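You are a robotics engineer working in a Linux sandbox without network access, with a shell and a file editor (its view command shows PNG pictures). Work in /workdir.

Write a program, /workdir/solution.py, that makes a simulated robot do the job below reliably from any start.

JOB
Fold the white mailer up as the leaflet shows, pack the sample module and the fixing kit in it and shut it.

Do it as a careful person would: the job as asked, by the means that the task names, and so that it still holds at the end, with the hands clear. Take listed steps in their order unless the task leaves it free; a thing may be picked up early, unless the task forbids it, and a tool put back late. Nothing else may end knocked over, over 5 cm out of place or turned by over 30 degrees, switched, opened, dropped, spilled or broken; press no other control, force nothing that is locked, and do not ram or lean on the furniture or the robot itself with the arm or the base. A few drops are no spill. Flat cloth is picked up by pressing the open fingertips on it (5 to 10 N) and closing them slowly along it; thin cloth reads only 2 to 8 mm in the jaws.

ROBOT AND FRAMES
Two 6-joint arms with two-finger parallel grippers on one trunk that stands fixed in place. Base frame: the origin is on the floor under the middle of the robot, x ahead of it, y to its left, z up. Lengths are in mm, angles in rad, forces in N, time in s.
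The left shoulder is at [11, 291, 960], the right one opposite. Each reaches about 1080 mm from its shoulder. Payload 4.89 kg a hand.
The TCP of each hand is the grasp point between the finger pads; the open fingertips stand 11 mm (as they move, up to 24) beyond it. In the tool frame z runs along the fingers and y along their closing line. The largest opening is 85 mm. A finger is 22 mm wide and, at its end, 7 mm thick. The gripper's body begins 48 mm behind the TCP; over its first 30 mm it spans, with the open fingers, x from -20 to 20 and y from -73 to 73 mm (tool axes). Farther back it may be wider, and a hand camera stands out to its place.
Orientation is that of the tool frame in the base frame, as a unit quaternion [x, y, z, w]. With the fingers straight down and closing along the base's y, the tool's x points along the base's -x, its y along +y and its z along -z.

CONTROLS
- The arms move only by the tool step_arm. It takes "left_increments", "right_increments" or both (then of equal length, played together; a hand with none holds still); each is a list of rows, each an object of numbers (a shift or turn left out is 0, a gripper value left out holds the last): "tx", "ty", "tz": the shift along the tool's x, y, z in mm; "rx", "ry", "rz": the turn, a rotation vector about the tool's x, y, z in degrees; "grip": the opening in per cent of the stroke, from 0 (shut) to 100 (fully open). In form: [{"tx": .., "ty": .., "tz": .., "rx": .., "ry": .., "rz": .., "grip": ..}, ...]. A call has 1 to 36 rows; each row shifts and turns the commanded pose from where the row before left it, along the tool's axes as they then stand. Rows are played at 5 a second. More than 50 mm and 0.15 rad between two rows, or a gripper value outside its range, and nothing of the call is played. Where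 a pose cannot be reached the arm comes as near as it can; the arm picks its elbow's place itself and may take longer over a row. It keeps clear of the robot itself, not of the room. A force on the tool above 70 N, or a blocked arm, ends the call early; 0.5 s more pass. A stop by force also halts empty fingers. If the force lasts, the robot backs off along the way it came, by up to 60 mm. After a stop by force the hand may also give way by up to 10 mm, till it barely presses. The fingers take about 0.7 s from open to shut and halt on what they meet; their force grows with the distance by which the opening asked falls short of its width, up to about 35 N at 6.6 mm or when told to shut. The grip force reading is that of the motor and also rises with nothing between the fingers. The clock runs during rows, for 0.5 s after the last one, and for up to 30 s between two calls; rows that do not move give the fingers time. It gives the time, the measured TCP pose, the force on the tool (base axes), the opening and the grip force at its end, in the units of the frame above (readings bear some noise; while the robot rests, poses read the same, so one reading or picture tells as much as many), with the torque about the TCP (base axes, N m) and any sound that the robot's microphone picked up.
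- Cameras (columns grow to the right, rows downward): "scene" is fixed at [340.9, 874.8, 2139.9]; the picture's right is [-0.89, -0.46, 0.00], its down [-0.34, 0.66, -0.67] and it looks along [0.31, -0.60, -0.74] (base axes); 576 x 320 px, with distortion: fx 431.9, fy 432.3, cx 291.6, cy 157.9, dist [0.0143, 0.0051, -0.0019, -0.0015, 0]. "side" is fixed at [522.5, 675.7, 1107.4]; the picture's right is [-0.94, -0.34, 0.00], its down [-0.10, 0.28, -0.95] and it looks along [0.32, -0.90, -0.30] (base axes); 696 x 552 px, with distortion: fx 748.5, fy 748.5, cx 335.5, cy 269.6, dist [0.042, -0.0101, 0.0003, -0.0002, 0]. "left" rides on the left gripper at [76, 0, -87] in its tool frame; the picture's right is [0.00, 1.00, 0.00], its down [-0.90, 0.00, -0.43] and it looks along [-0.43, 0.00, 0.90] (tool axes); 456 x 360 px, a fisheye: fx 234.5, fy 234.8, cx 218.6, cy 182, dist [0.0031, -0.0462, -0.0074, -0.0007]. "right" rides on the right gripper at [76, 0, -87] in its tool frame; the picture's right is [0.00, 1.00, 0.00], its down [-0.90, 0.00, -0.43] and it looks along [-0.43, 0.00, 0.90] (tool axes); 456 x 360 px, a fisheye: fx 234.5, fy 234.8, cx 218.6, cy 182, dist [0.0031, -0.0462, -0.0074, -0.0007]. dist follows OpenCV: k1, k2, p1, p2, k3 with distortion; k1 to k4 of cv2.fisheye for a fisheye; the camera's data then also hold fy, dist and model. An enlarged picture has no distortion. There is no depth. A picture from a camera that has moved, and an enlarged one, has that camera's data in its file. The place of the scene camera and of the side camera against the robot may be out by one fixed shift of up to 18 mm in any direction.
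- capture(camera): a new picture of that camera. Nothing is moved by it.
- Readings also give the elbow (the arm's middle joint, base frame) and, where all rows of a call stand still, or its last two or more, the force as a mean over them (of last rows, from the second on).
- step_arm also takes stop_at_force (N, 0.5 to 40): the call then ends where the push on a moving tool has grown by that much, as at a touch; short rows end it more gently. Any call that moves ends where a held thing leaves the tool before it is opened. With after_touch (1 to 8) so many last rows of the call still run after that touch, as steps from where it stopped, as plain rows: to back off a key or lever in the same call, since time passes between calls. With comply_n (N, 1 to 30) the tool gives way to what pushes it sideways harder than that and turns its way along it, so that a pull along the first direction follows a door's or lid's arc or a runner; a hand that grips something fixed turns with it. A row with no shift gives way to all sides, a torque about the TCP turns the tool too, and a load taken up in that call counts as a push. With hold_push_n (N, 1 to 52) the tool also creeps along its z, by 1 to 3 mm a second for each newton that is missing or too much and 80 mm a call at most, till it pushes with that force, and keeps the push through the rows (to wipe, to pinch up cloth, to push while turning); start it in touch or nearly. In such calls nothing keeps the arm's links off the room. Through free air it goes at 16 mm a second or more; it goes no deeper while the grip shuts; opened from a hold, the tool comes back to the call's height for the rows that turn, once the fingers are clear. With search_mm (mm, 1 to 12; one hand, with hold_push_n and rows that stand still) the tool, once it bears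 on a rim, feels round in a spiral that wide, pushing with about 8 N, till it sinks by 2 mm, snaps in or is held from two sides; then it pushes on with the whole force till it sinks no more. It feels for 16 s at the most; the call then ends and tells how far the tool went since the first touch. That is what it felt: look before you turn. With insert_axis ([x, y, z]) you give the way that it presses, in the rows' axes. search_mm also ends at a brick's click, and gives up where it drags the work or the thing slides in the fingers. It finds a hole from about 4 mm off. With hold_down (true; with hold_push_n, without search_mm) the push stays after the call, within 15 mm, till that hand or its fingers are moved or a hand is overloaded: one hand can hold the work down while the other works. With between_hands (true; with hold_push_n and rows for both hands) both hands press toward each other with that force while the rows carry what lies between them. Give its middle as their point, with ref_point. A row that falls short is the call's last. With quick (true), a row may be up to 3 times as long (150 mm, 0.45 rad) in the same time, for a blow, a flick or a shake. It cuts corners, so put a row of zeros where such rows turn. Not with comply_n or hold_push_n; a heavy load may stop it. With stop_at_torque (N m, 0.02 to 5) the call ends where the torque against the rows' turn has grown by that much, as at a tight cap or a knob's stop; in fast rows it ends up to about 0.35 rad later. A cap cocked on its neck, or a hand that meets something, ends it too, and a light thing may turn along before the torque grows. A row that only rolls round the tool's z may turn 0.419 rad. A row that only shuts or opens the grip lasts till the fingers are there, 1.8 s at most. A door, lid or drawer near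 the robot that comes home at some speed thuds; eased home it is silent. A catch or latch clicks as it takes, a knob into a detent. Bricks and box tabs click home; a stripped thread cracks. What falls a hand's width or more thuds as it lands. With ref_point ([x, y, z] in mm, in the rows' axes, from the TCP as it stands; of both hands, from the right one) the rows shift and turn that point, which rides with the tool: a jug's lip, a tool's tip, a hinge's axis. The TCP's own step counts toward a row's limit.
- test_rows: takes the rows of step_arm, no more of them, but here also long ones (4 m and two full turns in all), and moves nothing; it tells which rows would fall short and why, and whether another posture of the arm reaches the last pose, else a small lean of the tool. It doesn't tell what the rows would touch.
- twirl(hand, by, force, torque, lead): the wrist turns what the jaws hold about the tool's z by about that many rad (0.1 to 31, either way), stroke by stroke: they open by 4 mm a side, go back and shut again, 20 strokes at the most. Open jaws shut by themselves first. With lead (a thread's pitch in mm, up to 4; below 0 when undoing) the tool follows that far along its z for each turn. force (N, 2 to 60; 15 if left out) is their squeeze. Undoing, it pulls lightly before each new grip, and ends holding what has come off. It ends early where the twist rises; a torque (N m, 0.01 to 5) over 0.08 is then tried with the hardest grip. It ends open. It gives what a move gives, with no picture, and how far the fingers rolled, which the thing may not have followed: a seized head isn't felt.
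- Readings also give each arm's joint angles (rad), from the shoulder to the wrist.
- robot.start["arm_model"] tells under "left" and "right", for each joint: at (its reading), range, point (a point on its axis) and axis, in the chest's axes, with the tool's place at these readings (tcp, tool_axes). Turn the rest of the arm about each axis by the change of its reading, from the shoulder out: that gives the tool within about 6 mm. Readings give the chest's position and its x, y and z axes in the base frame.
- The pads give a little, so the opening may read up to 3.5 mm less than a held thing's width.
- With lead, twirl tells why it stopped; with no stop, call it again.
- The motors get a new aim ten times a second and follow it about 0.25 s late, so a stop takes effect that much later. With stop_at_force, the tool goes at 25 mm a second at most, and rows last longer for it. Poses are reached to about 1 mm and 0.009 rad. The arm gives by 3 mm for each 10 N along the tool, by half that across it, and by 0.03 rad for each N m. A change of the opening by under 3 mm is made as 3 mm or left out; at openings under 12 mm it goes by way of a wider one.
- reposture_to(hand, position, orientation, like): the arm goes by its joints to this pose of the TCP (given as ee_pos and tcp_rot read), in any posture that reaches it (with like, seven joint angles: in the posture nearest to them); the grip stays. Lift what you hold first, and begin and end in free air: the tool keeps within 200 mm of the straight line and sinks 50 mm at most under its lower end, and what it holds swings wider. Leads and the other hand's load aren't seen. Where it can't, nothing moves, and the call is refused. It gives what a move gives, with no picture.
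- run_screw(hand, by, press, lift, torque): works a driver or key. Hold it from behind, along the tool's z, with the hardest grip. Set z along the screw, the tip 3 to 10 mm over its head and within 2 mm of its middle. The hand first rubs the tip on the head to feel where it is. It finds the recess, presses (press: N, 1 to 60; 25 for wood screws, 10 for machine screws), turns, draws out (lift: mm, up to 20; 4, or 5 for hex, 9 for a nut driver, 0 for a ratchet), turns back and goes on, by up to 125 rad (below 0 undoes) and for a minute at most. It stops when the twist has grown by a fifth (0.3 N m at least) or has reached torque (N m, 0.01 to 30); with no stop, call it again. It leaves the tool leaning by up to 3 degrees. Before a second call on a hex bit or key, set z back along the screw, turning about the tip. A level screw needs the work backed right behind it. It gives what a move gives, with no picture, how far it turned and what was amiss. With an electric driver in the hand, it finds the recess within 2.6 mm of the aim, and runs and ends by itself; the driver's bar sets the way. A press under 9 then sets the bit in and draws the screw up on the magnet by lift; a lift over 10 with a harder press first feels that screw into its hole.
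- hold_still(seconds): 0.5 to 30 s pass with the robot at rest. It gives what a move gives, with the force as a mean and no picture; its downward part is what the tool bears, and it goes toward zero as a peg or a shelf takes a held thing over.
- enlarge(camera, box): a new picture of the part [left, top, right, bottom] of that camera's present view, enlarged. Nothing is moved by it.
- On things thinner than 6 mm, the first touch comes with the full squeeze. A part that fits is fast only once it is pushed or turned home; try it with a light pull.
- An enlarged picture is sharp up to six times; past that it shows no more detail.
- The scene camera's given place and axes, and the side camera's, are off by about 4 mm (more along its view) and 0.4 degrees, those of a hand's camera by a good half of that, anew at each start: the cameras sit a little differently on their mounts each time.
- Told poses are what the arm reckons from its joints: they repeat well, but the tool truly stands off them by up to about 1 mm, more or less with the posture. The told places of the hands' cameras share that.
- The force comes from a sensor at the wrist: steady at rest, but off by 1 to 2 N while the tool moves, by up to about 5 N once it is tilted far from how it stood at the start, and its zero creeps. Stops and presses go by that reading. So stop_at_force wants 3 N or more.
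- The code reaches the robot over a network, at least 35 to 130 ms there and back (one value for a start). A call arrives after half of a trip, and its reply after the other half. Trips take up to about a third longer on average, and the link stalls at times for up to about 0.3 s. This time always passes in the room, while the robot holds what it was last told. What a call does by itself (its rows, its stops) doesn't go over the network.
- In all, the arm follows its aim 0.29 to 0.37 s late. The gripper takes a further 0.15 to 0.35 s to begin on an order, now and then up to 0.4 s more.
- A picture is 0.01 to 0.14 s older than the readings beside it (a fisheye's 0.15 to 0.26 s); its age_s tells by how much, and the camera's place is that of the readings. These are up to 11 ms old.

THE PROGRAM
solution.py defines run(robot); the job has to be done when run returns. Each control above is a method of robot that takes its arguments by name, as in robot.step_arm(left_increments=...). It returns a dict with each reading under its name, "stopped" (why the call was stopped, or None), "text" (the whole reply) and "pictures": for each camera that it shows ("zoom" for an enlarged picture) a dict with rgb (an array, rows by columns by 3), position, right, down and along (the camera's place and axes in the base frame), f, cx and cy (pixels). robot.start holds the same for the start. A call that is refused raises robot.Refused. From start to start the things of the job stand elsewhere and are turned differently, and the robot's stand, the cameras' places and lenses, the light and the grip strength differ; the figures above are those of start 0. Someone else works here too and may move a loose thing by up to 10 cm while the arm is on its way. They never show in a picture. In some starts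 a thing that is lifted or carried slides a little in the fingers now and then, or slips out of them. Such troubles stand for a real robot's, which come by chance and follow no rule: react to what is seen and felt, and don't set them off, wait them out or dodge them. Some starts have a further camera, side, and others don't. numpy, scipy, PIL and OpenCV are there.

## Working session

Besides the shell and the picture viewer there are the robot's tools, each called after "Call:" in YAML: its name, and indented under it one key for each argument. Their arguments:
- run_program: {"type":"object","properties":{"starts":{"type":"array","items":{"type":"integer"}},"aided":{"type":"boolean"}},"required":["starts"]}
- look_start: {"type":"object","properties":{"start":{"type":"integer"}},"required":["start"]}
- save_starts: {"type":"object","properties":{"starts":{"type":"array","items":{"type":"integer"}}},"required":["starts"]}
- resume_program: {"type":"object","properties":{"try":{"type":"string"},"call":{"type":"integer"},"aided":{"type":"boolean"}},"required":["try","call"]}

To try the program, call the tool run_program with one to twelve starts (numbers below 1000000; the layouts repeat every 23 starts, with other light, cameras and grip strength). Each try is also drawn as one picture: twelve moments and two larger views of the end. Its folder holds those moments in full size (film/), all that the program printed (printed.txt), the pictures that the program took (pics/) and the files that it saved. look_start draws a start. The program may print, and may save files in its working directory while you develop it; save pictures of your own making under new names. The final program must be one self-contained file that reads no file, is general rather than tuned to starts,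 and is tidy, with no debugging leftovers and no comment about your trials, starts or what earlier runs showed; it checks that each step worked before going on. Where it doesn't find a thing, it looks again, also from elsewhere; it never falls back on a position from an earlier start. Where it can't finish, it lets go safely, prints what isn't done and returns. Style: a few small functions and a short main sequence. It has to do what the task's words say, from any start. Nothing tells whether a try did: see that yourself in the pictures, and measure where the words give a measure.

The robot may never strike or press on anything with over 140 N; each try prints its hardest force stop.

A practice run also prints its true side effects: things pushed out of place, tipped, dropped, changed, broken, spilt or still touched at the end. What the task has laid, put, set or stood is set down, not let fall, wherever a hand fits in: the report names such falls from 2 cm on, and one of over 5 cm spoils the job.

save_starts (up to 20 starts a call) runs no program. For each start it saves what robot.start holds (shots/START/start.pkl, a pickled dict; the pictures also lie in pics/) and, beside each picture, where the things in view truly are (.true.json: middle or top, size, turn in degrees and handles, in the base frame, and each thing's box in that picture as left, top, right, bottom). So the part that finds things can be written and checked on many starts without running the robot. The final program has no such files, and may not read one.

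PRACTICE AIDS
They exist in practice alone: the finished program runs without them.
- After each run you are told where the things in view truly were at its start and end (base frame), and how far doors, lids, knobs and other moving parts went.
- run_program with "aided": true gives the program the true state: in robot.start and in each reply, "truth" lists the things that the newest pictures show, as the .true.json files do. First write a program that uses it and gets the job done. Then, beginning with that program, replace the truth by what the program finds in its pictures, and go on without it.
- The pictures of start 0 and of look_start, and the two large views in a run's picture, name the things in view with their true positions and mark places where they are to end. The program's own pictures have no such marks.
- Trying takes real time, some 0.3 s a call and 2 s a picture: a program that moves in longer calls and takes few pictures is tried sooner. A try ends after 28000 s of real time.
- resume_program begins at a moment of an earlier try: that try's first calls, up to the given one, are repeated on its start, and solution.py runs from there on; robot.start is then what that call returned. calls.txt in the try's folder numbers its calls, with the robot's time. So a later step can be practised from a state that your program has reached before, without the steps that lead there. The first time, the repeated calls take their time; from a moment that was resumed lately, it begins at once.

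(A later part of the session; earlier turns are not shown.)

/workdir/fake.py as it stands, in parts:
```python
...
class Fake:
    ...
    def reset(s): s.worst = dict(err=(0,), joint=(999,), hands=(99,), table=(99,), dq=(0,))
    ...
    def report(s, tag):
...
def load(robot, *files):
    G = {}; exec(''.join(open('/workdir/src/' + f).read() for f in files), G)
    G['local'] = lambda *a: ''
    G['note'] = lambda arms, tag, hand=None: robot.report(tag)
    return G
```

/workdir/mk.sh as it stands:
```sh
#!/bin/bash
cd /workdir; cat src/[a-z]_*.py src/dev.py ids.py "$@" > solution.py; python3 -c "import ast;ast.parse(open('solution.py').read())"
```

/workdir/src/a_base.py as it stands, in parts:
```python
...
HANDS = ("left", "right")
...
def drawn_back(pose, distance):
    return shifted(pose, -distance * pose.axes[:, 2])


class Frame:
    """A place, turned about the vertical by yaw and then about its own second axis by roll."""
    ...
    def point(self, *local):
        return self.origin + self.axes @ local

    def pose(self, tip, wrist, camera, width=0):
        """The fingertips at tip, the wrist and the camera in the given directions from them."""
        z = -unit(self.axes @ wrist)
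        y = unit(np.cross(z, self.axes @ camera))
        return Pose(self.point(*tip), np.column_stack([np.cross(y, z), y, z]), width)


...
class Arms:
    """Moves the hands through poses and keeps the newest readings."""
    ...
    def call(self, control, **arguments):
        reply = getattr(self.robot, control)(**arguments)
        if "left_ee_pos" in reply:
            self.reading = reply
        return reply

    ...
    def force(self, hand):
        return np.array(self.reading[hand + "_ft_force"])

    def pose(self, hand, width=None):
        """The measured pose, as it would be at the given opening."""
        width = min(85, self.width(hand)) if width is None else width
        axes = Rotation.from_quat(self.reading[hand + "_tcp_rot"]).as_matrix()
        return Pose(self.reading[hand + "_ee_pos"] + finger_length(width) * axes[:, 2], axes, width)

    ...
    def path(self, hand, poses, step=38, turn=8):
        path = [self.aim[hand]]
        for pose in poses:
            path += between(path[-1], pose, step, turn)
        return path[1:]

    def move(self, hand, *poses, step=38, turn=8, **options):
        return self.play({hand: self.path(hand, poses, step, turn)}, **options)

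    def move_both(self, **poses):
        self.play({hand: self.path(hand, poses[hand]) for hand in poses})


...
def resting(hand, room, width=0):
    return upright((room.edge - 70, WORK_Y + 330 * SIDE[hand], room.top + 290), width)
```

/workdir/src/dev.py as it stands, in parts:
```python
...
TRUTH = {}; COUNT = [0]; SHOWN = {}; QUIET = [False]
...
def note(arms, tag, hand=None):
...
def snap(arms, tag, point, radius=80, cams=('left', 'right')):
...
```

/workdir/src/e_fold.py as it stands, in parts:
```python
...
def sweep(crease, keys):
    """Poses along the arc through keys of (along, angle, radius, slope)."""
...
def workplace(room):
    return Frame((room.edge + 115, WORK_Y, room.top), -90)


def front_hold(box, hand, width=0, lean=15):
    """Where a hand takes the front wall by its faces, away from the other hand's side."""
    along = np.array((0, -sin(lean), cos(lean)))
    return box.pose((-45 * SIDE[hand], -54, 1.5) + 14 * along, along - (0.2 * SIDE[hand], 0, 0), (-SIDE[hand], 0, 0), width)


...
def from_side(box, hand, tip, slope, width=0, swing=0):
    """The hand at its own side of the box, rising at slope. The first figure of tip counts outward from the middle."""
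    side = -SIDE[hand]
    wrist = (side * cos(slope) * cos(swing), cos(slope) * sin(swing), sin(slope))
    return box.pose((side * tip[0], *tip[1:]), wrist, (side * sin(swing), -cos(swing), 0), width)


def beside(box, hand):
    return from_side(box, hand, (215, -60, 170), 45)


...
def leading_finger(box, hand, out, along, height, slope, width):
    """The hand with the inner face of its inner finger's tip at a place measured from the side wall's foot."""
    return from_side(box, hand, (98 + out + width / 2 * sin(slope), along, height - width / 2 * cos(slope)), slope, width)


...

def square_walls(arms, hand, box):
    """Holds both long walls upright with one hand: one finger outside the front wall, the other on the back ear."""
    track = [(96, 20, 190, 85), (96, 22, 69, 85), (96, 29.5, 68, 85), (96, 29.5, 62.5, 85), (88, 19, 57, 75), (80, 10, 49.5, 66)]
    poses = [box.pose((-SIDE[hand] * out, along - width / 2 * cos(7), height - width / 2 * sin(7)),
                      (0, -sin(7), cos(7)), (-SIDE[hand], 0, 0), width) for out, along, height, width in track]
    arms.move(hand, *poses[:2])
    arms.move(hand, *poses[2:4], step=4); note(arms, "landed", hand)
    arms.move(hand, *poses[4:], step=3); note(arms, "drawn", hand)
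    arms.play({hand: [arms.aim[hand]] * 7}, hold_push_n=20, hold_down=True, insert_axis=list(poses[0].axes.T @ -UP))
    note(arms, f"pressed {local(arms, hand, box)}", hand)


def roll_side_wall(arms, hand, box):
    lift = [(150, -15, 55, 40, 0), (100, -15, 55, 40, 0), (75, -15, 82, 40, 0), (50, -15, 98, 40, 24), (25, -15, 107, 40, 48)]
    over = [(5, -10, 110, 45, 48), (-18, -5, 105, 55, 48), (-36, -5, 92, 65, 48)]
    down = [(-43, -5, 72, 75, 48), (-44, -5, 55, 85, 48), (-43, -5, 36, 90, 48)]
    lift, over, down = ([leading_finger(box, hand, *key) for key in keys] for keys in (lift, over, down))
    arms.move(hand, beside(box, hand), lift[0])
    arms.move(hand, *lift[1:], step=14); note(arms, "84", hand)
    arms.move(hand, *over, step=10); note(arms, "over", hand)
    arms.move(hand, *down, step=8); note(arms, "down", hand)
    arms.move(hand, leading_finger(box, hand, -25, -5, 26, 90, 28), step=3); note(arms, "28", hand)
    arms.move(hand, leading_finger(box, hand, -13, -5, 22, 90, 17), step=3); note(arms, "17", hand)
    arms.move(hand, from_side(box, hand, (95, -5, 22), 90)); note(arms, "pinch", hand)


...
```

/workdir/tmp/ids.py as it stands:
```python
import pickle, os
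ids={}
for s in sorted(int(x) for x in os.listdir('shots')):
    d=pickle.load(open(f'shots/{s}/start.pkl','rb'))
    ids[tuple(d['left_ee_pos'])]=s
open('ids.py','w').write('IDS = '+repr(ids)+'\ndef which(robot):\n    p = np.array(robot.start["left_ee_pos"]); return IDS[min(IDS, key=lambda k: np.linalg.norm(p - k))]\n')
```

View /workdir/runs/030_start24/film.png

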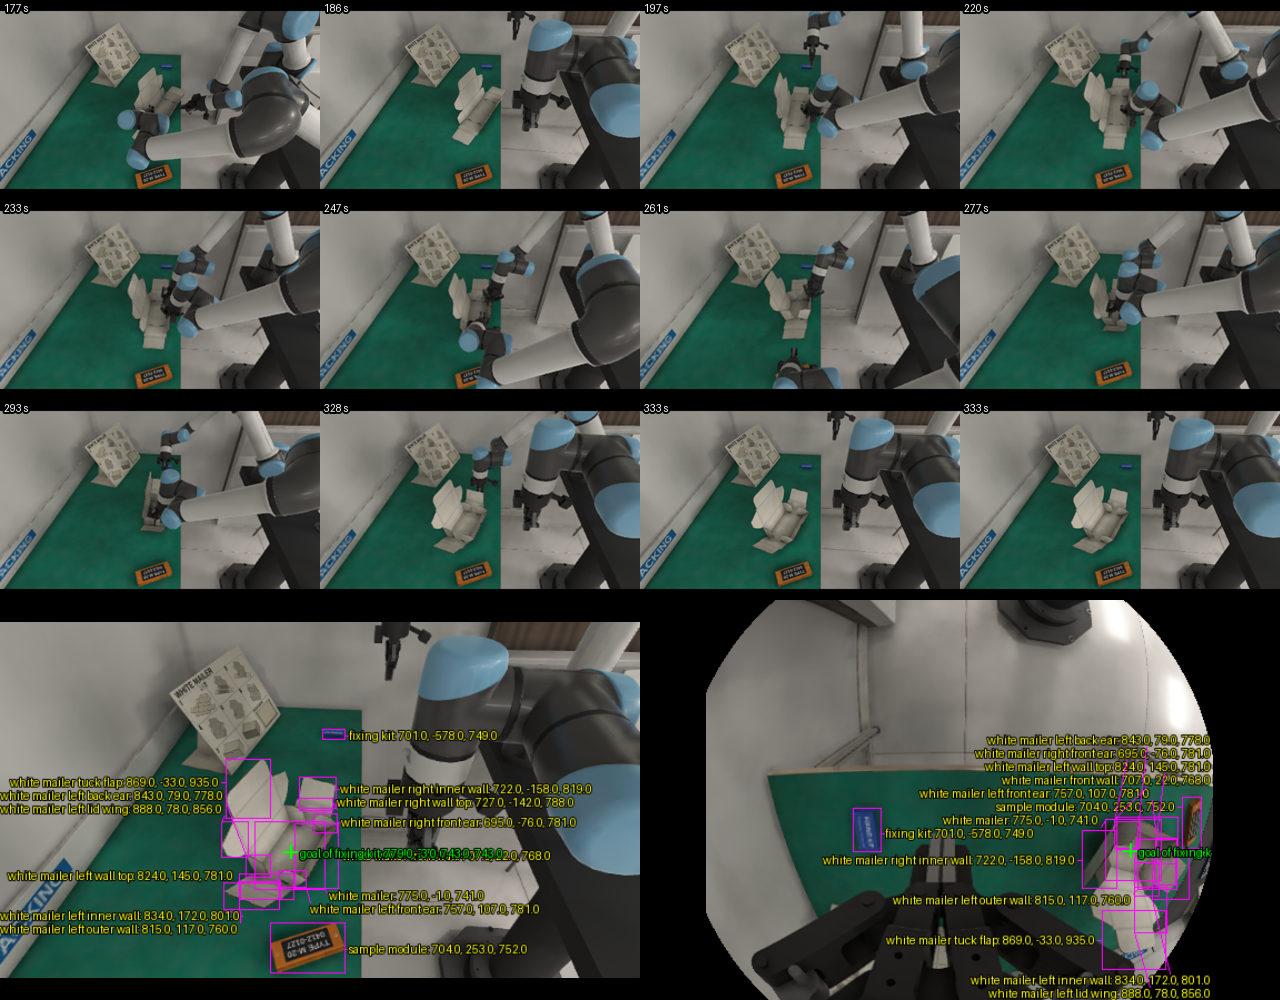

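```bash
cd /workdir && for r in 019 020 021 022 023 024 025 026 027 028 029; do echo "== $r"; cut -c1-150 runs/${r}_start24/printed.txt | head -40; done | cut -c1-140 | head -230
```

```text
== 019
#2 r52 F=1,-2,2 w=0.0 B=130 L=3 (673,-122,741;166,0) 
#3 138 F=-1,-2,3 w=0.0 B=135 (674,-120,741;166,0) 
#4 143 F=0,-3,6 w=0.0 B=137 lbe=-2 rbe=-2 (674,-118,742;166,0) 
#5 148 F=-1,-5,9 w=0.0 B=140 lbe=-6 rbe=-6 (675,-117,741;166,0) 
#6 153 F=-2,-6,14 w=0.0 B=143 lbe=-12 rbe=-12 
#7 158 F=-3,-10,20 w=0.0 B=146 lbe=-19 rbe=-19 
#8 140 F=0,-1,1 w=0.0 B=134 lbe=-7 rbe=-7 (675,-116,742;166,0) 
#9 120 F=0,0,0 w=0.0 B=108 (677,-110,742;165,0) 
#10 100 F=2,-1,-1 w=0.0 B=83 (678,-107,742;165,0) 
#11 80 F=1,-1,-2 w=0.0 B=81 
#12 60 F=2,-2,-2 w=0.0 
#13 off F=2,-2,-2 w=0.0 
== 020
#2 look  B=81 L=3 lbe=-7 rbe=-7 (678,-107,742;165,0) 
#4 gripped F=0,0,0 w=2.7 T=5 (677,-110,742;165,0) 
#5 carried F=0,0,-1 w=2.7 B=76 T=-0 (693,-109,764;-115,11) 
#8 set F=1,0,0 w=0.0 B=81 (692,-109,741;-115,0) ?B,lbe
#9 look  ?B,lbe
#14 124 F=-2,2,1 w=0.0 F=120 (693,-109,741;-114,0) 
#15 free F=0,0,1 w=0.0 F=103 B=77 (709,-115,742;-111,0) ?lbe
#16 176 F=0,0,0 w=0.0 F=69 B=75 (748,-127,742;-102,0) 
#17 back F=1,1,0 w=0.0 F=66 (748,-127,741;-102,0) 
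#18 rest F=0,0,0 w=0.0 ?B,lbe
#19 look  ?B,lbe
#24 ear F=2,-3,-1 w=0.0 B=74 rfe=126 (747,-121,741;-106,0) 
#25 left F=2,-1,-2 w=0.0 rfe=63 (747,-122,741;-106,0) 
#27 ear F=1,-3,-2 w=0.0 rbe=143 rw=9 (750,-121,741;-104,0) 
#28 left F=2,0,-2 w=0.0 B=70 rbe=72 
   #29 note: stopped in row 8 (right hand): the force on the tool passed its limit at 70 N (the readings are from after the stop); the comma
#29 TROUBLE stopped in row 8 (right hand): the force on the tool passed its limit at 70 N (the readings are from after the stop); the comman
== 021
#1 look  L=3 rbe=-7 (692,-109,741;-115,0) 
#6 124 F=-1,2,3 w=0.0 F=114 B=78 lbe=-8 (697,-117,741;-113,0) 
#7 176 F=-8,-2,8 w=0.0 F=142 lfe=-14 rfe=-14 
#8 back F=1,0,1 w=0.0 F=72 lfe=-2 rfe=-2 ?rbe
#9 rest F=1,1,0 w=0.0 (698,-117,741;-113,0) 
#12 ear F=0,-2,0 w=0.0 F=120 B=76 rfe=1 (704,-117,741;-110,0) 
#13 left F=2,-1,-2 w=0.0 F=72 ?rbe
#15 ear F=2,-1,-2 w=0.0 B=74 
#16 left F=1,-2,-2 w=0.0 
#19 42 F=2,-1,-2 w=48.3 rt=21 (705,-118,741;-109,0) ?rbe
#20 84 F=1,-1,-2 w=48.3 (706,-118,741;-109,0) ?rbe
#21 over F=0,-1,0 w=48.3 ?rt
#22 down F=1,0,2 w=48.3 (706,-118,741;-108,0) 
#23 28 F=1,0,0 w=28.5 
#24 14 F=0,0,0 w=14.4 
#25 pinch F=0,0,0 w=0.0 
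#26 open F=0,0,1 w=30.0 
#27 rest F=0,1,0 w=0.0 (705,-118,741;-108,0) ?rt
#29 look  ?F,B,lbe
== 022
#3 look  F=72 B=78 L=3 lfe=-2 rfe=-2 rbe=-7 (698,-117,741;-113,0) ?F,B
#5 gripped F=1,0,4 w=2.7 F=90 lbe=-8 (697,-116,742;-113,0) 
#8 ear F=2,-3,-2 w=0.0 B=76 rfe=155 (697,-115,742;-113,0) 
#9 left F=2,-1,-2 w=0.0 rfe=79 (697,-116,742;-113,0) 
#11 ear F=7,-12,5 w=0.0 B=123 L=-22 rbe=1 (693,-111,741;-115,0) 
#12 left F=2,-1,-3 w=0.0 B=80 ro=-2 rbe=3 (697,-116,742;-113,1) ?L
#15 42 F=2,-2,-2 w=48.3 B=78 L=-7 
#16 84 F=2,-1,-2 w=48.3 ?L
#17 over F=1,-1,-1 w=48.3 
#18 down F=0,0,0 w=48.3 ?lbe
#19 28 F=0,0,0 w=28.5 ?lbe
#20 14 F=0,0,1 w=14.4 ?L
#21 pinch F=0,0,0 w=0.0 ?L
#22 open F=0,0,1 w=30.0 ?L
#23 rest F=0,0,0 w=0.0 (697,-115,742;-113,1) 
#24 released F=0,0,0 w=60.8 F=73 ro=0 (697,-116,741;-113,0) 
#26 look  ?B,lbe
== 023
#2 ear0 F=3,-2,-2 w=0.0 F=90 B=88 lfe=-2 rfe=79 lbe=-7 rbe=46 (696,-116,742;-114,0) 
#3 ear F=1,-2,-1 w=0.0 B=76 L=2 rbe=150 (697,-115,742;-113,0) ?lbe
#4 left F=2,0,-2 w=0.0 B=74 rbe=76 
   #7 note: stopped in row 8 (right hand): the force on the tool passed its limit at 85 N (the readings are from after the stop); the comman
#7 TROUBLE stopped in row 8 (right hand): the force on the tool passed its limit at 85 N (the readings are from after the stop); the command
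== 024
#2 moved F=-1,-1,1 w=2.7 F=72 B=74 L=2 lfe=-2 rfe=79 lbe=-7 rbe=76 (673,-99,746;-115,3) 
#5 42 F=2,-2,-3 w=0.0 ro=28 rt=9 ri=8 (673,-100,747;-115,3) 
#6 84 F=1,-2,-1 w=47.5 ro=75 rt=6 ri=5 rfe=84 rbe=84 (673,-99,746;-115,4) 
#7 over F=-1,-3,1 w=47.5 B=72 ro=96 rt=36 ri=13 rfe=109 rbe=110 (674,-99,746;-115,4) ?lbe
#8 square F=0,-3,0 w=47.9 F=86 ro=91 rt=47 rfe=97 rbe=95 (675,-100,746;-115,4) ?lbe
#9 down F=1,1,2 w=47.9 rt=53 ri=82 rfe=90 rbe=93 (675,-100,745;-115,4) ?lbe
#10 28 F=1,3,12 w=29.6 ro=89 rt=43 ri=109 rbe=89 (675,-100,745;-115,3) ?lbe
#11 14 F=2,9,11 w=22.0 F=88 ri=118 (675,-101,745;-115,3) ?lbe
#12 pinch F=0,-1,8 w=10.3 rt=53 ri=124 (676,-100,745;-115,3) 
#13 open F=3,9,11 w=31.2 rt=43 ri=110 (675,-102,745;-115,2) ?lbe
#14 rest F=2,0,0 w=0.0 ro=46 ri=68 rfe=83 rbe=76 (675,-100,745;-115,3) ?rt
#15 released F=0,0,0 w=60.4 F=73 rfe=79 (676,-100,741;-115,0) ?rt,ri
#17 look  rt=30 ?B,lbe
== 025
[-44.9 -54.2  13.3] [79.2  4.4 37.1]
#7 lower F=-1,-1,2 w=2.7 F=90 B=71 L=2 ro=88 rt=53 ri=80 lfe=-2 rfe=89 lbe=-7 rbe=92 (675,-100,742;-115,0) ?rbe
[-44.4 -54.1   6.1]
#8 28 F=0,4,12 w=29.3 rt=45 ri=105 (675,-100,741;-115,0) ?rbe
== 026
[-45.2 -54.6   5.9]
#3 v=-2 [101.5  -2.1  47.1] F=1,0,2 w=0.0 F=90 B=74 L=2 lfe=-2 rfe=79 lbe=-7 rbe=76 (697,-115,742;-113,0) 
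#6 v=-12 [101.5 -11.9  53.2] F=1,0,2 w=0.0 
#9 v=-22 [102.3 -22.   59.3] F=1,0,1 w=0.0 
#12 v=-32 [102.7 -32.3  62.1] F=1,0,2 w=0.0 rfe=77 
== 027
#2 tilt F=-1,0,2 w=47.9 F=90 B=71 L=2 ro=88 rt=52 ri=83 lfe=-2 rfe=89 lbe=-7 rbe=90 (675,-100,742;-115,0) 
   #3 note: stopped in row 4 (right hand): the held thing left the tool; the commanded pose is now the measured one
#3 TROUBLE stopped in row 4 (right hand): the held thing left the tool; the commanded pose is now the measured one  rt=43 ri=105 
== 028
#2 tilt F=-1,0,2 w=47.9 F=90 B=71 L=2 ro=88 rt=52 ri=83 lfe=-2 rfe=89 lbe=-7 rbe=90 (675,-100,742;-115,0) 
   #3 note: stopped in row 4 (right hand): the held thing left the tool; the commanded pose is now the measured one
#4 w36 [82.7 30.3 31.4] F=2,2,4 w=36.5 rt=43 ri=106 
#5 w26 [85.5 29.7 30. ] F=4,4,11 w=28.5 ri=113 (675,-100,741;-115,0) 
#6 w18 [89.1 29.6 27. ] F=4,8,9 w=22.0 rt=47 ri=117 (675,-100,742;-115,0) 
#7 w13 [91.3 29.7 25.3] F=2,7,6 w=17.1 rt=51 (675,-101,742;-115,0) 
#8 z18 [91.6 29.8 25.2] F=2,6,15 w=16.7 (675,-101,741;-115,0) 
#9 z15 [91.8 29.7 25.1] F=1,5,21 w=16.3 rt=53 
#10 z12 [92.3 29.9 22.7] F=1,6,24 w=16.0 B=73 
#11 z9 [89.7 29.8 22.1] F=2,7,27 w=21.7 rt=50 ri=116 
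#12 z6 [89.7 29.8 22.1] F=2,6,34 w=21.7 
#17 up F=1,6,3 w=16.0 B=74 ro=90 rt=47 ri=124 (674,-101,742;-115,0) 
#18 open F=2,6,9 w=41.4 rt=40 ri=115 (674,-101,741;-115,0) 
== 029
#1 look  L=3 lfe=-2 rfe=-2 rbe=-7 (698,-117,741;-113,0) 
#3 gripped F=0,-1,1 w=2.7 F=75 B=78 lbe=-8 (698,-117,742;-113,0) 
#4 moved F=-1,-1,2 w=2.7 (721,-100,742;-90,0) 
#7 ear F=2,-3,-2 w=0.0 B=74 rfe=170 (720,-100,742;-90,0) 
#8 left F=2,-1,-2 w=0.0 rfe=86 
#10 ear F=0,-2,-2 w=0.0 B=68 rbe=163 (721,-100,742;-89,0) ?lbe
#11 left F=1,-1,-2 w=0.0 rbe=84 (720,-100,742;-90,0) 
#13 tipped F=0,-6,7 w=3.0 lo=3 lt=6 (721,-97,765;-90,9) ?rbe
#15 level F=0,2,4 w=3.0 lo=1 lt=1 ro=12 rt=8 ri=7 (722,-99,743;-89,1) 
#16 up F=1,-4,-2 w=0.0 ro=90 rt=1 ri=1 rfe=90 rbe=90 
#17 off F=2,-1,-2 w=0.0 rfe=86 rbe=84 ?ro
#19 gripped F=3,-1,0 w=3.0 ro=41 (720,-100,742;-89,1) 
#24 ear F=2,-1,2 w=0.0 lfe=166 (719,-100,742;-90,0) 
#25 left F=0,-2,2 w=0.0 lfe=85 (720,-100,742;-90,0) 
#27 ear F=-1,-2,2 w=0.0 lbe=166 (720,-101,742;-90,0) 
#28 left F=0,-3,2 w=0.0 lbe=85 
#30 tipped F=1,-1,-1 w=2.7 (719,-104,766;-90,14) ?lbe
#32 level F=2,-1,2 w=2.7 lo=11 lt=6 li=5 (718,-101,743;-90,1) 
#33 up F=-3,16,19 w=0.0 lo=104 lt=15 li=-76 lfe=155 lbe=139 (719,-103,741;-90,0) 
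#34 off F=0,-2,1 w=0.0 B=66 lo=49 lt=-1 li=-37 lfe=86 lbe=85 (719,-100,742;-90,0) 
#35 square F=1,-1,0 w=2.7 F=90 (720,-100,742;-90,0) ?lo
#37 drawn F=-3,0,8 w=0.0 ?B
#38 notch F=-1,0,11 w=0.0 lo=32 ro=40 rbe=86 ?B
#39 pressed [-95.4   5.   51.5] F=-4,0,19 w=0.0 lo=24 ?B
#41 free F=-5,0,20 w=0.0 F=73 B=92 ?ro,rfe,rbe
#43 84 F=1,-2,-2 w=47.9 B=82 lo=37 ro=61 rbe=84 (721,-87,754;-91,8) ?li
#44 over F=1,-1,-1 w=47.9 (733,-11,745;-92,2) ?li
#45 down F=0,-1,1 w=47.9 B=79 ro=22 rt=20 ri=3 (738,70,741;-93,0) ?lo,li
#46 28 F=0,0,0 w=28.1 ro=30 rt=16 ?lo,li
#47 17 F=0,0,0 w=17.1 ?lo,li
#48 pinch F=0,1,0 w=0.0 ?lo,li
#49 TROUBLE the left hand did not get to where it was sent  ?lo,li,lbe
```

```bash
cd /workdir && cat fake.py && cat tmp/f2.py && sed -n 118,124p runs/030_start24/calls.txt | cut -c1-160
```

```text
"""Runs solution.py on kinematics alone: reach, joint margins, hand-hand and hand-table distances."""
import sys, pickle, numpy as np
import model as M
from scipy.spatial.transform import Rotation as Rot
class Fake:
    class Refused(Exception): pass
    def __init__(s, start=24, edge=605):
        d = pickle.load(open(f'/workdir/shots/{start}/start.pkl', 'rb')); s.edge = edge; s.clock = 0; s.n = 0
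        s.q = {h: np.array(d[h + '_joint angles'])[M.J] for h in ('left', 'right')}; s.w = {h: 85. for h in s.q}
        s.pose = {h: M.fk(h, s.q[h])[:2] for h in s.q}; s.start = s.reply(); s.log = []; s.reset()
    def reset(s): s.worst = dict(err=(0,), joint=(999,), hands=(99,), table=(99,), dq=(0,))
    def reply(s, **kw):
        r = dict(stopped=None, text='', clock=s.clock, pictures={}, **kw)
        for h, (p, R) in s.pose.items():
            r[h + '_ee_pos'] = p.copy(); r[h + '_tcp_rot'] = Rot.from_matrix(R).as_quat(); r[h + '_ft_force'] = [0, 0, 20]
            r[h + '_grip_width'] = max(s.w[h], 2.8)
        return r
    def shapes(s, h): return M.hand(h, *s.pose[h], s.w[h], s.q[h])
    def step_arm(s, left_increments=None, right_increments=None, **kw):
        rows = {h: r for h, r in (('left', left_increments), ('right', right_increments)) if r}; s.n += 1
        W = s.worst
        for i in range(len(next(iter(rows.values())))):
            for h, rs in rows.items():
                r = rs[i]; p, R = s.pose[h]; t = np.array([r[k] for k in ('tx', 'ty', 'tz')]); w = np.radians([r[k] for k in ('rx', 'ry', 'rz')])
                assert np.linalg.norm(t) <= 50 and np.linalg.norm(w) <= .15, (t, w)
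                s.pose[h] = (p + R @ t, R @ M.rv(w)); s.w[h] = r.get('grip', s.w[h] / .85) * .85
                q, e = M.ik(h, *s.pose[h], s.q[h]); W['dq'] = max(W['dq'], (round(np.degrees(abs(q - s.q[h]).max())), h[0])); s.q[h] = q
                m = M.margin(h, q); W['err'] = max(W['err'], (round(e), h[0])); W['joint'] = min(W['joint'], (round(m[0]), m[1], h[0]))
                W['table'] = min(W['table'], M.floor(s.shapes(h), ('pad', 'finger'), s.edge) + (h[0],))
            W['hands'] = min(W['hands'], M.dist(s.shapes('left'), s.shapes('right'), cap=60))
            s.clock += .2; s.log.append({h: (*s.pose[h], s.w[h], s.q[h]) for h in s.q})
        s.clock += .6
        return s.reply()
    def report(s, tag):
        W = s.worst; flags = []
        if W['err'][0] > 1: flags.append(f"ERR{W['err']}")
        if W['joint'][0] < 20: flags.append(f"joint{W['joint']}")
        if W['dq'][0] > 18: flags.append(f"dq{W['dq']}")
        if W['hands'][0] < 40: flags.append(f"hands{W['hands']}")
        if W['table'][0] < 15: flags.append(f"table{W['table']}")
        if flags: print(f'{s.clock:.0f}s row{len(s.log)} {tag}', *flags)
        s.reset()
def load(robot, *files):
    G = {}; exec(''.join(open('/workdir/src/' + f).read() for f in files), G)
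    G['local'] = lambda *a: ''
    G['note'] = lambda arms, tag, hand=None: robot.report(tag)
    return G
import sys,types; sys.path.insert(0,'.')
from fake import *
rb=Fake(24,605); G=load(rb,'a_base.py','d_push.py','e_fold.py'); g=types.SimpleNamespace(**G)
room=types.SimpleNamespace(edge=605,top=740); arms=g.Arms(rb)
arms.move_both(left=[g.resting('left',room)],right=[g.resting('right',room)]); rb.report('rest')
g.fold_sides(arms,room,g.Frame((692,-109,740),-115)); print(rb.clock)
118 267.7 s step_arm
119 271.0 s step_arm
120 272.5 s step_arm
121 276.7 s step_arm
122 278.2 s step_arm
123 280.5 s step_arm
124 283.5 s step_arm
```

```bash
cd /workdir && python3 - <<'E'
s=open('src/e_fold.py').read()
a=s.index('def square_walls'); b=s.index('def roll_side_wall')
s=s[:a]+'''def right_back_wall(arms, hand, box):
    """Pushes the lid forward by its wing, so that the back wall stands as upright as it will."""
    track = [(195, 40, 150), (195, 150, 115), (112, 150, 115), (112, 45, 120), (112, 85, 120), (195, 85, 140)]
    poses = [from_side(box, hand, tip, 30) for tip in track]
    arms.move(hand, *poses[:3])
    arms.move(hand, poses[3], step=18); note(arms, "nudged", hand)
    arms.move(hand, *poses[4:], beside(box, hand)); note(arms, "off", hand)


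'''+s[b:]
open('src/e_fold.py','w').write(s)
E
cat > exp/e13.py <<'E'
def run(robot):
    arms = Arms(robot); room = types.SimpleNamespace(edge=605, top=740)
    for h in HANDS: arms.aim[h] = arms.pose(h, 0)
    box = workplace(room)
    try:
        right_back_wall(arms, 'left', box)
        roll_side_wall(arms, 'left', box)
        snap(arms, 'pinch', box.point(-90, 0, 30), 70, ('left', 'right'))
        arms.move('left', leading_finger(box, 'left', -20, -5, 22, 90, 40)); note(arms, 'open', 'left')
        arms.move('left', drawn_back(arms.aim['left'], 130)); note(arms, 'up', 'left')
        snap(arms, 'up', box.point(-90, 0, 30), 70, ('left', 'right'))
    except Trouble as e:
        note(arms, f'TROUBLE {e}')
E
cat > tmp/f3.py <<'E'
import sys,types; sys.path.insert(0,'.')
from fake import *
rb=Fake(24,605); G=load(rb,'a_base.py','d_push.py','e_fold.py'); g=types.SimpleNamespace(**G)
room=types.SimpleNamespace(edge=605,top=740); arms=g.Arms(rb); box=g.workplace(room)
arms.move_both(left=[g.resting('left',room)],right=[g.resting('right',room)]); rb.report('rest')
arms.move('right',g.front_hold(box,'right',lean=0)); arms.move('left',g.beside(box,'left'));rb.reset()
g.right_back_wall(arms,'left',box); g.roll_side_wall(arms,'left',box)
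E
python3 tmp/f3.py; ./mk.sh exp/e13.py
```

```text
21s row77 down hands(31.0, 'coupler-', 'block')
23s row82 28 hands(32.1, 'coupler-', 'block')
```

Call:
resume_program:
  try: "030_start24"
  call: 120
  aided: true

```text
start 24: the program ran to its end; ended at 298 s after 20 calls; force stops 0; side effects: sp box front is still touched; picture: runs/031_start24/film.png
truly, at the start (base frame, mm): white mailer middle [764.0, -138.0, 741.0], turned -90.0 degrees; sample module middle [703.0, 186.0, 752.0], turned 27.0 degrees; white mailer inside top [768.0, -138.0, 743.0], turned -90.0 degrees; fixing kit middle [701.0, -578.0, 749.0], turned -1.0 degrees; white mailer right inner wall middle [763.0, -340.0, 741.0], turned to 0.0 degrees (shut 90.0, open 0.0); white mailer left front ear middle [679.0, -19.0, 741.0], turned to -0.0 degrees (shut 90.0, open 0.0); white mailer right wall top middle [763.0, -305.0, 741.0], turned to 0.0 degrees (shut 90.0, open 0.0); white mailer right front ear middle [678.0, -257.0, 741.0], turned to -0.0 degrees (shut 90.0, open 0.0); white mailer left inner wall middle [765.0, 64.0, 741.0], turned to 0.0 degrees (shut 90.0, open 0.0); white mailer left wall top middle [765.0, 29.0, 741.0], turned to 0.0 degrees (shut 90.0, open 0.0); white mailer right outer wall middle [763.0, -269.0, 741.0], turned to -0.0 degrees (shut 90.0, open 0.0); white mailer left outer wall middle [764.0, -7.0, 741.0], turned to -0.0 degrees (shut 90.0, open 0.0)
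truly, at the end (base frame, mm): white mailer middle [721.0, -100.0, 742.0], turned -90.0 degrees; sample module middle [704.0, 253.0, 752.0], turned 23.0 degrees; white mailer inside top [725.0, -100.0, 743.0], turned -90.0 degrees; white mailer front wall middle [667.0, -100.0, 775.0], turned to 89.4 degrees (shut 90.0, open 0.0); white mailer right front ear middle [691.0, -197.0, 773.0], turned to 86.4 degrees (shut 90.0, open 0.0); white mailer right outer wall middle [721.0, -224.0, 763.0], turned to 39.5 degrees (shut 90.0, open 0.0); white mailer left lid wing middle [795.0, 11.0, 857.0], turned to 1.4 degrees (shut 90.0, open 0.0); white mailer left inner wall middle [721.0, 12.0, 815.0], turned to 63.6 degrees (shut 90.0, open 0.0); white mailer right back ear middle [758.0, -198.0, 777.0], turned to 82.4 degrees (shut 90.0, open 0.0); white mailer right wall top middle [721.0, -251.0, 785.0], turned to 1.2 degrees (shut 90.0, open 0.0); white mailer back wall middle [781.0, -100.0, 774.0], turned to 79.1 degrees (shut 90.0, open 0.0); white mailer left wall top middle [721.0, 40.0, 795.0], turned to 35.7 degrees (shut 90.0, open 0.0); white mailer tuck flap middle [807.0, -100.0, 937.0], turned to 0.2 degrees (shut 90.0, open 0.0); white mailer lid middle [795.0, -100.0, 857.0], turned to 2.8 degrees (shut 90.0, open 0.0); white mailer right inner wall middle [721.0, -278.0, 809.0], turned to 1.3 degrees (shut 90.0, open 0.0); white mailer left front ear middle [690.0, -4.0, 773.0], turned to 85.9 degrees (shut 90.0, open 0.0)
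truly, parts that move: white mailer right inner wall turns from 90 (shut) to 0 (open) degrees: 0 at the start, 0 to 6 on the way, 1.3 at the end; white mailer left front ear turns from 90 (shut) to 0 (open) degrees: -0 at the start, -2.5 to 168.2 on the way, 85.9 at the end; white mailer right wall top turns from 90 (shut) to 0 (open) degrees: 0 at the start, 0 to 6.8 on the way, 1.2 at the end; white mailer right front ear turns from 90 (shut) to 0 (open) degrees: -0 at the start, -2.5 to 169 on the way, 86.4 at the end; white mailer left inner wall turns from 90 (shut) to 0 (open) degrees: 0 at the start, 0 to 118.1 on the way, 63.6 at the end; white mailer left wall top turns from 90 (shut) to 0 (open) degrees: 0 at the start, 0 to 69.7 on the way, 35.7 at the end; white mailer right outer wall turns from 90 (shut) to 0 (open) degrees: -0 at the start, -0 to 90 on the way, 39.5 at the end; white mailer left outer wall turns from 90 (shut) to 0 (open) degrees: -0 at the start, -0 to 90.4 on the way, 89.4 at the end
#2 nudged F=2,-2,3 w=0.0 F=91 B=93 L=3 lo=40 ro=40 lfe=87 rfe=87 lbe=88 rbe=88 lw=9 (720,-100,743;-89,2) 
#3 off F=1,-1,1 w=0.0 F=90 B=80 rbe=82 (721,-100,742;-90,0) ?lo,lbe,lw
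#5 84 F=0,-1,2 w=48.3 lo=78 lt=3 li=3 lfe=88 lbe=86 lw=2 ?L
#6 over F=0,2,3 w=48.3 lo=90 lt=44 li=13 lfe=90 lbe=91 (721,-101,742;-90,0) ?L
#7 down F=0,-1,2 w=48.3 lt=70 li=62 lbe=94 ?L
#8 28 F=0,-2,2 w=28.5 lo=89 lt=65 li=91 lbe=89 (721,-100,742;-90,0) ?L
#9 17 F=-1,-5,3 w=16.7 li=106 ?L
#10 pinch F=-1,-1,2 w=9.1 lo=90 lt=62 li=118 ?L
#15 open F=0,-2,0 w=39.9 lt=56 li=108 ?L
#16 up F=0,-1,0 w=39.9 lt=36 li=64 ?lo,lfe,lbe
```

View /workdir/runs/031_start24/snaps.png

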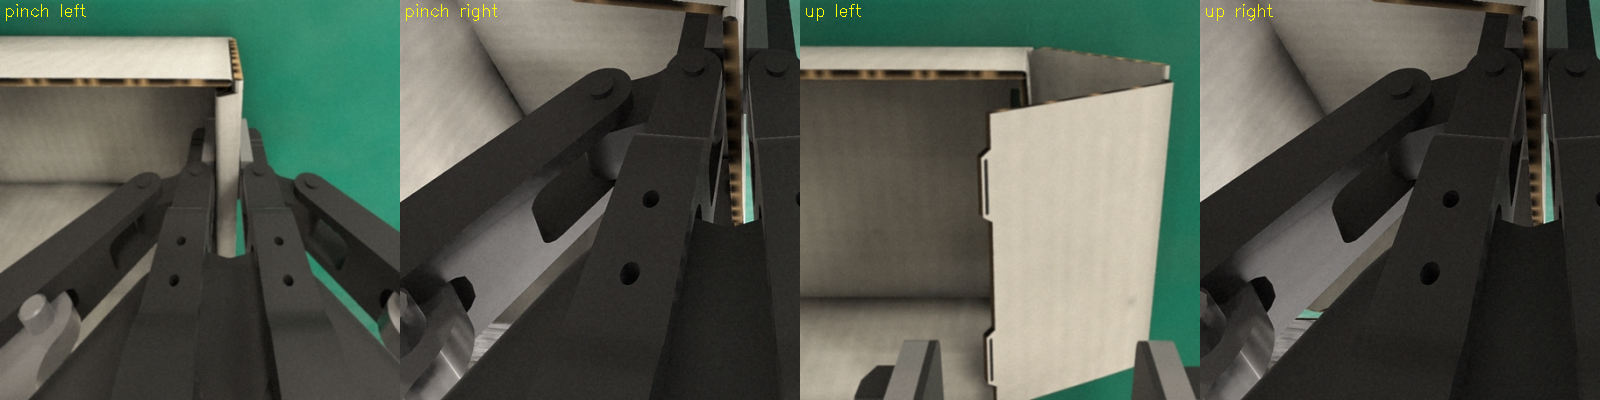

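```bash
cd /workdir && wc -l runs/019_start24/calls.txt && cat exp/e8.py | head -30; cat exp/e9.py
```

```text
66 runs/019_start24/calls.txt
def run(robot):
    b = Bot(robot); k = which(robot)
    C = np.array([764, -138, 740.]); U = np.array([0, -1., 0]); V = np.array([1., 0, 0])
    W = lambda u, v, z: C + u * U + v * V + z * Z
    h = 'right'
    def show(tag):
        print(f"#{b.n} {tag} F={b.force(h)} Mz={b.last[h+'_ft_torque'][2]} p={b.meas(h)[0]}", angles(b))
    b.go('left', b.cmd['left'][0] + [-50, 250, 0])
    b.call('capture', camera='scene'); show('start')
    N, v = {24: (5, 0), 47: (15, 0), 70: (10, 85)}[k]
    R = rot(Z, 45) @ DOWN
    b.go(h, W(0, v, 60), R, 100); b.go(h, W(0, v, 20))
    b.go(h, W(0, v, 5), mm=2, stop_at_force=4); show('touch')
    p = b.cmd[h][0]
    b.play({h: [(p, R, None)] * 3}, hold_push_n=N); b.cmd[h] = b.meas(h); show('press')
    p = b.cmd[h][0]
    b.play({h: b.line(h, p + [-60, 0, 0], mm=10)}, hold_push_n=N); b.cmd[h] = b.meas(h); show('slid')
    for i in range(2):
        b.play({h: b.line(h, None, rot(Z, -45) @ b.cmd[h][1], deg=4)}, hold_push_n=N); b.cmd[h] = b.meas(h); show('turned')
    b.play({h: b.line(h, b.cmd[h][0] + [-50, 0, 0], mm=10)}, hold_push_n=N); b.cmd[h] = b.meas(h); show('slid')
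    b.go(h, b.cmd[h][0] + [0, 0, 40]); show('up')

find_box = true_box
def run(robot):
    arms = Arms(robot); room = types.SimpleNamespace(edge=605, top=740)
    try:
        arms.move_both(**{h: [resting(h, room)] for h in HANDS})
        box = slide_to_edge(arms, room); note(arms, 'at edge')
        raise_back_wall(arms, room, box)
        box = true_box(arms); note(arms, 'look')
        carry(arms, room, 'right', box, slanted(room, 'right'), (0, 40, 195), 30)
        box = true_box(arms); note(arms, 'look')
        raise_front_wall(arms, room, box)
        box = true_box(arms); note(arms, 'look')
        fold_side(arms, room, box, 'right')
        box = true_box(arms); note(arms, 'look')
    except Trouble as e:
        note(arms, f'TROUBLE {e}')
```

```bash
cd /workdir && cat > exp/e14.py <<'E'
def run(robot):
    arms = Arms(robot); room = types.SimpleNamespace(edge=605, top=740)
    for h in HANDS: arms.aim[h] = arms.pose(h, 0)
    h = 'right'; box = Frame((675, -117, 740), 166)
    def go(a, b, slope=88):
        arms.move(h, *sweep(Frame(box.point(0, 54, 0), box.yaw + 90), [(-10, a, 52, 88), (-10, b, 52, slope)]))
    def unload(a):
        go(a, 120); go(120, 70); note(arms, 'rest', h); go(70, 130); note(arms, '130', h)
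    try:
        arms.call('hold_still', seconds=1); note(arms, 'start', h)
        arms.call('hold_still', seconds=25); note(arms, 'held', h)
        unload(158)
        m = TRUTH['white mailer']; box = Frame((*m['centre'][:2], 740), m['yaw'])
        last = 130
        for a in (150, 158, 166, 174, 182, 190):
            go(last, a); last = a; note(arms, a, h)
            if np.linalg.norm(arms.force(h)) > 42: break
        snap(arms, 'peak', box.point(95, 45, 10), 50, ('side', 'left', 'right'))
        unload(last)
    except Trouble as e:
        note(arms, f'TROUBLE {e}')
E
./mk.sh exp/e14.py
```

```text
(no output)
```

Call:
resume_program:
  try: "019_start24"
  call: 60
  aided: true

```text
start 24: the program ran to its end; ended at 179 s after 20 calls; force stops 0; side effects: sp box back is still touched; picture: runs/032_start24/film.png
truly, at the start (base frame, mm): white mailer middle [764.0, -138.0, 741.0], turned -90.0 degrees; sample module middle [703.0, 186.0, 752.0], turned 27.0 degrees; white mailer inside top [768.0, -138.0, 743.0], turned -90.0 degrees; fixing kit middle [701.0, -578.0, 749.0], turned -1.0 degrees; white mailer right inner wall middle [763.0, -340.0, 741.0], turned to 0.0 degrees (shut 90.0, open 0.0); white mailer left front ear middle [679.0, -19.0, 741.0], turned to -0.0 degrees (shut 90.0, open 0.0); white mailer right wall top middle [763.0, -305.0, 741.0], turned to 0.0 degrees (shut 90.0, open 0.0); white mailer right front ear middle [678.0, -257.0, 741.0], turned to -0.0 degrees (shut 90.0, open 0.0); white mailer left inner wall middle [765.0, 64.0, 741.0], turned to 0.0 degrees (shut 90.0, open 0.0); white mailer left wall top middle [765.0, 29.0, 741.0], turned to 0.0 degrees (shut 90.0, open 0.0);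 white mailer right outer wall middle [763.0, -269.0, 741.0], turned to -0.0 degrees (shut 90.0, open 0.0); white mailer left outer wall middle [764.0, -7.0, 741.0], turned to -0.0 degrees (shut 90.0, open 0.0)
truly, at the end (base frame, mm): white mailer middle [690.0, -74.0, 741.0], turned 159.0 degrees; sample module middle [703.0, 265.0, 752.0], turned 23.0 degrees; white mailer inside top [688.0, -78.0, 743.0], turned 159.0 degrees; fixing kit middle [701.0, -578.0, 749.0], turned -1.0 degrees; white mailer back wall middle [674.0, -115.0, 773.0], turned to 108.4 degrees (shut 90.0, open 0.0); white mailer lid middle [684.0, -88.0, 852.0], turned to 2.6 degrees (shut 90.0, open 0.0); white mailer right back ear middle [563.0, -87.0, 776.0], turned to -39.9 degrees (shut 90.0, open 0.0); white mailer right lid wing middle [581.0, -47.0, 852.0], turned to 0.0 degrees (shut 90.0, open 0.0); white mailer left back ear middle [773.0, -170.0, 776.0], turned to -39.9 degrees (shut 90.0, open 0.0); white mailer left lid wing middle [787.0, -128.0, 852.0], turned to 0.0 degrees (shut 90.0, open 0.0); white mailer tuck flap middle [695.0, -60.0, 928.0], turned to 0.8 degrees (shut 90.0, open 0.0); white mailer right outer wall middle [568.0, -26.0, 741.0], turned to -0.0 degrees (shut 90.0, open 0.0); white mailer front wall middle [721.0, 6.0, 742.0], turned to 0.7 degrees (shut 90.0, open 0.0); white mailer left outer wall middle [811.0, -122.0, 741.0], turned to 0.0 degrees (shut 90.0, open 0.0); white mailer right wall top middle [534.0, -13.0, 741.0], turned to 0.0 degrees (shut 90.0, open 0.0); white mailer right front ear middle [610.0, 49.0, 742.0], turned to 0.2 degrees (shut 90.0, open 0.0)
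truly, parts that move: white mailer right inner wall turns from 90 (shut) to 0 (open) degrees: 0 at the start, 0 to 0 on the way, 0 at the end; white mailer left front ear turns from 90 (shut) to 0 (open) degrees: -0 at the start, -0 to 0.1 on the way, 0 at the end; white mailer right wall top turns from 90 (shut) to 0 (open) degrees: 0 at the start, 0 to 0.1 on the way, 0 at the end; white mailer right front ear turns from 90 (shut) to 0 (open) degrees: -0 at the start, -0 to 0.2 on the way, 0.2 at the end; white mailer left inner wall turns from 90 (shut) to 0 (open) degrees: 0 at the start, 0 to 0 on the way, 0 at the end; white mailer left wall top turns from 90 (shut) to 0 (open) degrees: 0 at the start, 0 to 0.1 on the way, 0 at the end; white mailer right outer wall turns from 90 (shut) to 0 (open) degrees: -0 at the start, -1.2 to -0 on the way, -0 at the end; white mailer left outer wall turns from 90 (shut) to 0 (open) degrees: -0 at the start, -0 to 0.4 on the way, 0 at the end
#1 start F=-2,-5,14 w=0.0 B=149 L=3 lbe=-28 rbe=-28 (675,-117,741;166,0) 
#2 held F=1,-1,9 w=0.0 B=152 lbe=-43 rbe=-43 
#4 rest F=0,0,0 w=0.0 B=94 lbe=-23 rbe=-23 (676,-112,742;166,0) 
#5 130 F=0,-1,0 w=0.0 B=108 (682,-95,742;162,0) 
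#6 150 F=0,-1,2 w=0.0 B=138 (688,-77,741;159,0) 
#7 158 F=-1,-2,6 w=0.0 B=145 
#8 166 F=-6,-9,17 w=0.0 B=149 lbe=-30 rbe=-30 
#9 174 F=-11,-12,29 w=0.0 B=153 lbe=-40 rbe=-40 
#10 182 F=-8,-8,34 w=0.0 B=159 lbe=-60 rbe=-60 
#11 190 F=-9,-6,40 w=0.0 B=163 lbe=-78 rbe=-78 
#19 rest F=1,1,1 w=0.0 B=98 lbe=-40 rbe=-40 (689,-74,741;159,0) 
#20 130 F=0,-1,2 w=0.0 B=108 (690,-74,741;159,0)
```

```bash
cd /workdir && cat > exp/e15.py <<'E'
def run(robot):
    arms = Arms(robot); room = types.SimpleNamespace(edge=605, top=740)
    arms.aim['right'] = arms.pose('right', 0)
    h = 'right'; box = Frame((697, -117, 740), -113); crease = Frame(box.point(0, -54, 0), box.yaw - 90)
    keys = [(45, 146, 50, 72), (45, 120, 50, 60), (45, 65, 50, 35)]
    try:
        for t in (3, 6, 12, 24):
            arms.call('hold_still', seconds=t); note(arms, f'held {t}', h)
            arms.move(h, *sweep(crease, keys)); SHOWN.pop('F'); note(arms, 'rest', h)
            if t == 24: break
            arms.move(h, *sweep(crease, keys[::-1])); note(arms, 'peak', h)
        for t in (10, 30, 30):
            arms.call('hold_still', seconds=t); arms.call('capture', camera='right'); print(TRUTH['front wall']['now'])
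    except Trouble as e:
        note(arms, f'TROUBLE {e}')
E
./mk.sh exp/e15.py
```

```text
(no output)
```

Call:
resume_program:
  try: "021_start24"
  call: 81
  aided: true

```text
start 24: the program ran to its end; ended at 320 s after 17 calls; force stops 0; side effects: sp box is still touched; picture: runs/033_start24/film.png
truly, at the start (base frame, mm): white mailer middle [764.0, -138.0, 741.0], turned -90.0 degrees; sample module middle [703.0, 186.0, 752.0], turned 27.0 degrees; white mailer inside top [768.0, -138.0, 743.0], turned -90.0 degrees; fixing kit middle [701.0, -578.0, 749.0], turned -1.0 degrees; white mailer right inner wall middle [763.0, -340.0, 741.0], turned to 0.0 degrees (shut 90.0, open 0.0); white mailer left front ear middle [679.0, -19.0, 741.0], turned to -0.0 degrees (shut 90.0, open 0.0); white mailer right wall top middle [763.0, -305.0, 741.0], turned to 0.0 degrees (shut 90.0, open 0.0); white mailer right front ear middle [678.0, -257.0, 741.0], turned to -0.0 degrees (shut 90.0, open 0.0); white mailer left inner wall middle [765.0, 64.0, 741.0], turned to 0.0 degrees (shut 90.0, open 0.0); white mailer left wall top middle [765.0, 29.0, 741.0], turned to 0.0 degrees (shut 90.0, open 0.0); white mailer right outer wall middle [763.0, -269.0, 741.0], turned to -0.0 degrees (shut 90.0, open 0.0); white mailer left outer wall middle [764.0, -7.0, 741.0], turned to -0.0 degrees (shut 90.0, open 0.0)
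truly, at the end (base frame, mm): white mailer middle [699.0, -117.0, 741.0], turned -113.0 degrees; sample module middle [703.0, 265.0, 752.0], turned 23.0 degrees; white mailer inside top [703.0, -118.0, 743.0], turned -113.0 degrees; fixing kit middle [701.0, -578.0, 749.0], turned -1.0 degrees; white mailer left back ear middle [803.0, -32.0, 771.0], turned to -7.3 degrees (shut 90.0, open 0.0); white mailer left outer wall middle [749.0, 4.0, 742.0], turned to 0.1 degrees (shut 90.0, open 0.0); white mailer front wall middle [646.0, -95.0, 774.0], turned to 84.7 degrees (shut 90.0, open 0.0); white mailer back wall middle [755.0, -140.0, 773.0], turned to 78.1 degrees (shut 90.0, open 0.0); white mailer right front ear middle [598.0, -204.0, 772.0], turned to -6.1 degrees (shut 90.0, open 0.0); white mailer left front ear middle [690.0, 16.0, 772.0], turned to -6.1 degrees (shut 90.0, open 0.0); white mailer left wall top middle [763.0, 37.0, 742.0], turned to 0.0 degrees (shut 90.0, open 0.0); white mailer left lid wing middle [812.0, -44.0, 857.0], turned to 0.1 degrees (shut 90.0, open 0.0); white mailer left inner wall middle [777.0, 70.0, 742.0], turned to -0.0 degrees (shut 90.0, open 0.0); white mailer lid middle [769.0, -146.0, 857.0], turned to 2.7 degrees (shut 90.0, open 0.0); white mailer right outer wall middle [649.0, -238.0, 742.0], turned to -0.0 degrees (shut 90.0, open 0.0); white mailer right wall top middle [635.0, -271.0, 742.0], turned to -0.0 degrees (shut 90.0, open 0.0)
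truly, parts that move: white mailer right inner wall turns from 90 (shut) to 0 (open) degrees: 0 at the start, 0 to 0 on the way, 0 at the end; white mailer left front ear turns from 90 (shut) to 0 (open) degrees: -0 at the start, -18.1 to 0.2 on the way, -6.1 at the end; white mailer right wall top turns from 90 (shut) to 0 (open) degrees: 0 at the start, 0 to 0 on the way, -0 at the end; white mailer right front ear turns from 90 (shut) to 0 (open) degrees: -0 at the start, -18.1 to 0.2 on the way, -6.1 at the end; white mailer left inner wall turns from 90 (shut) to 0 (open) degrees: 0 at the start, 0 to 0 on the way, -0 at the end; white mailer left wall top turns from 90 (shut) to 0 (open) degrees: 0 at the start, 0 to 0.1 on the way, 0 at the end; white mailer right outer wall turns from 90 (shut) to 0 (open) degrees: -0 at the start, -0 to 0.2 on the way, -0 at the end; white mailer left outer wall turns from 90 (shut) to 0 (open) degrees: -0 at the start, -0 to 0.7 on the way, 0.1 at the end
#1 held 3 F=-6,-2,7 w=0.0 F=143 B=78 L=3 lfe=-18 rfe=-18 lbe=-8 rbe=-7 (698,-117,741;-113,0) 
#2 rest F=0,0,0 w=0.0 F=81 lfe=-6 rfe=-6 ?rbe
#3 peak F=-6,2,6 w=0.0 F=142 lfe=-16 rfe=-16 
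#4 held 6 F=-4,2,5 w=0.0 lfe=-17 rfe=-17 
#5 rest F=0,1,1 w=0.0 F=84 lfe=-6 rfe=-6 ?rbe
#6 peak F=-7,2,5 w=0.0 F=142 lfe=-16 rfe=-16 
#7 held 12 F=-5,2,4 w=0.0 
#8 rest F=1,0,1 w=0.0 F=85 lfe=-6 rfe=-6 ?rbe
#9 peak F=-5,2,5 w=0.0 F=142 lfe=-15 rfe=-15 (699,-117,741;-113,0) 
#10 held 24 F=-4,2,5 w=0.0 lfe=-17 rfe=-17 
#11 rest F=0,0,0 w=0.0 F=85 lfe=-6 rfe=-6 ?rbe
84.7
84.7
84.7
```

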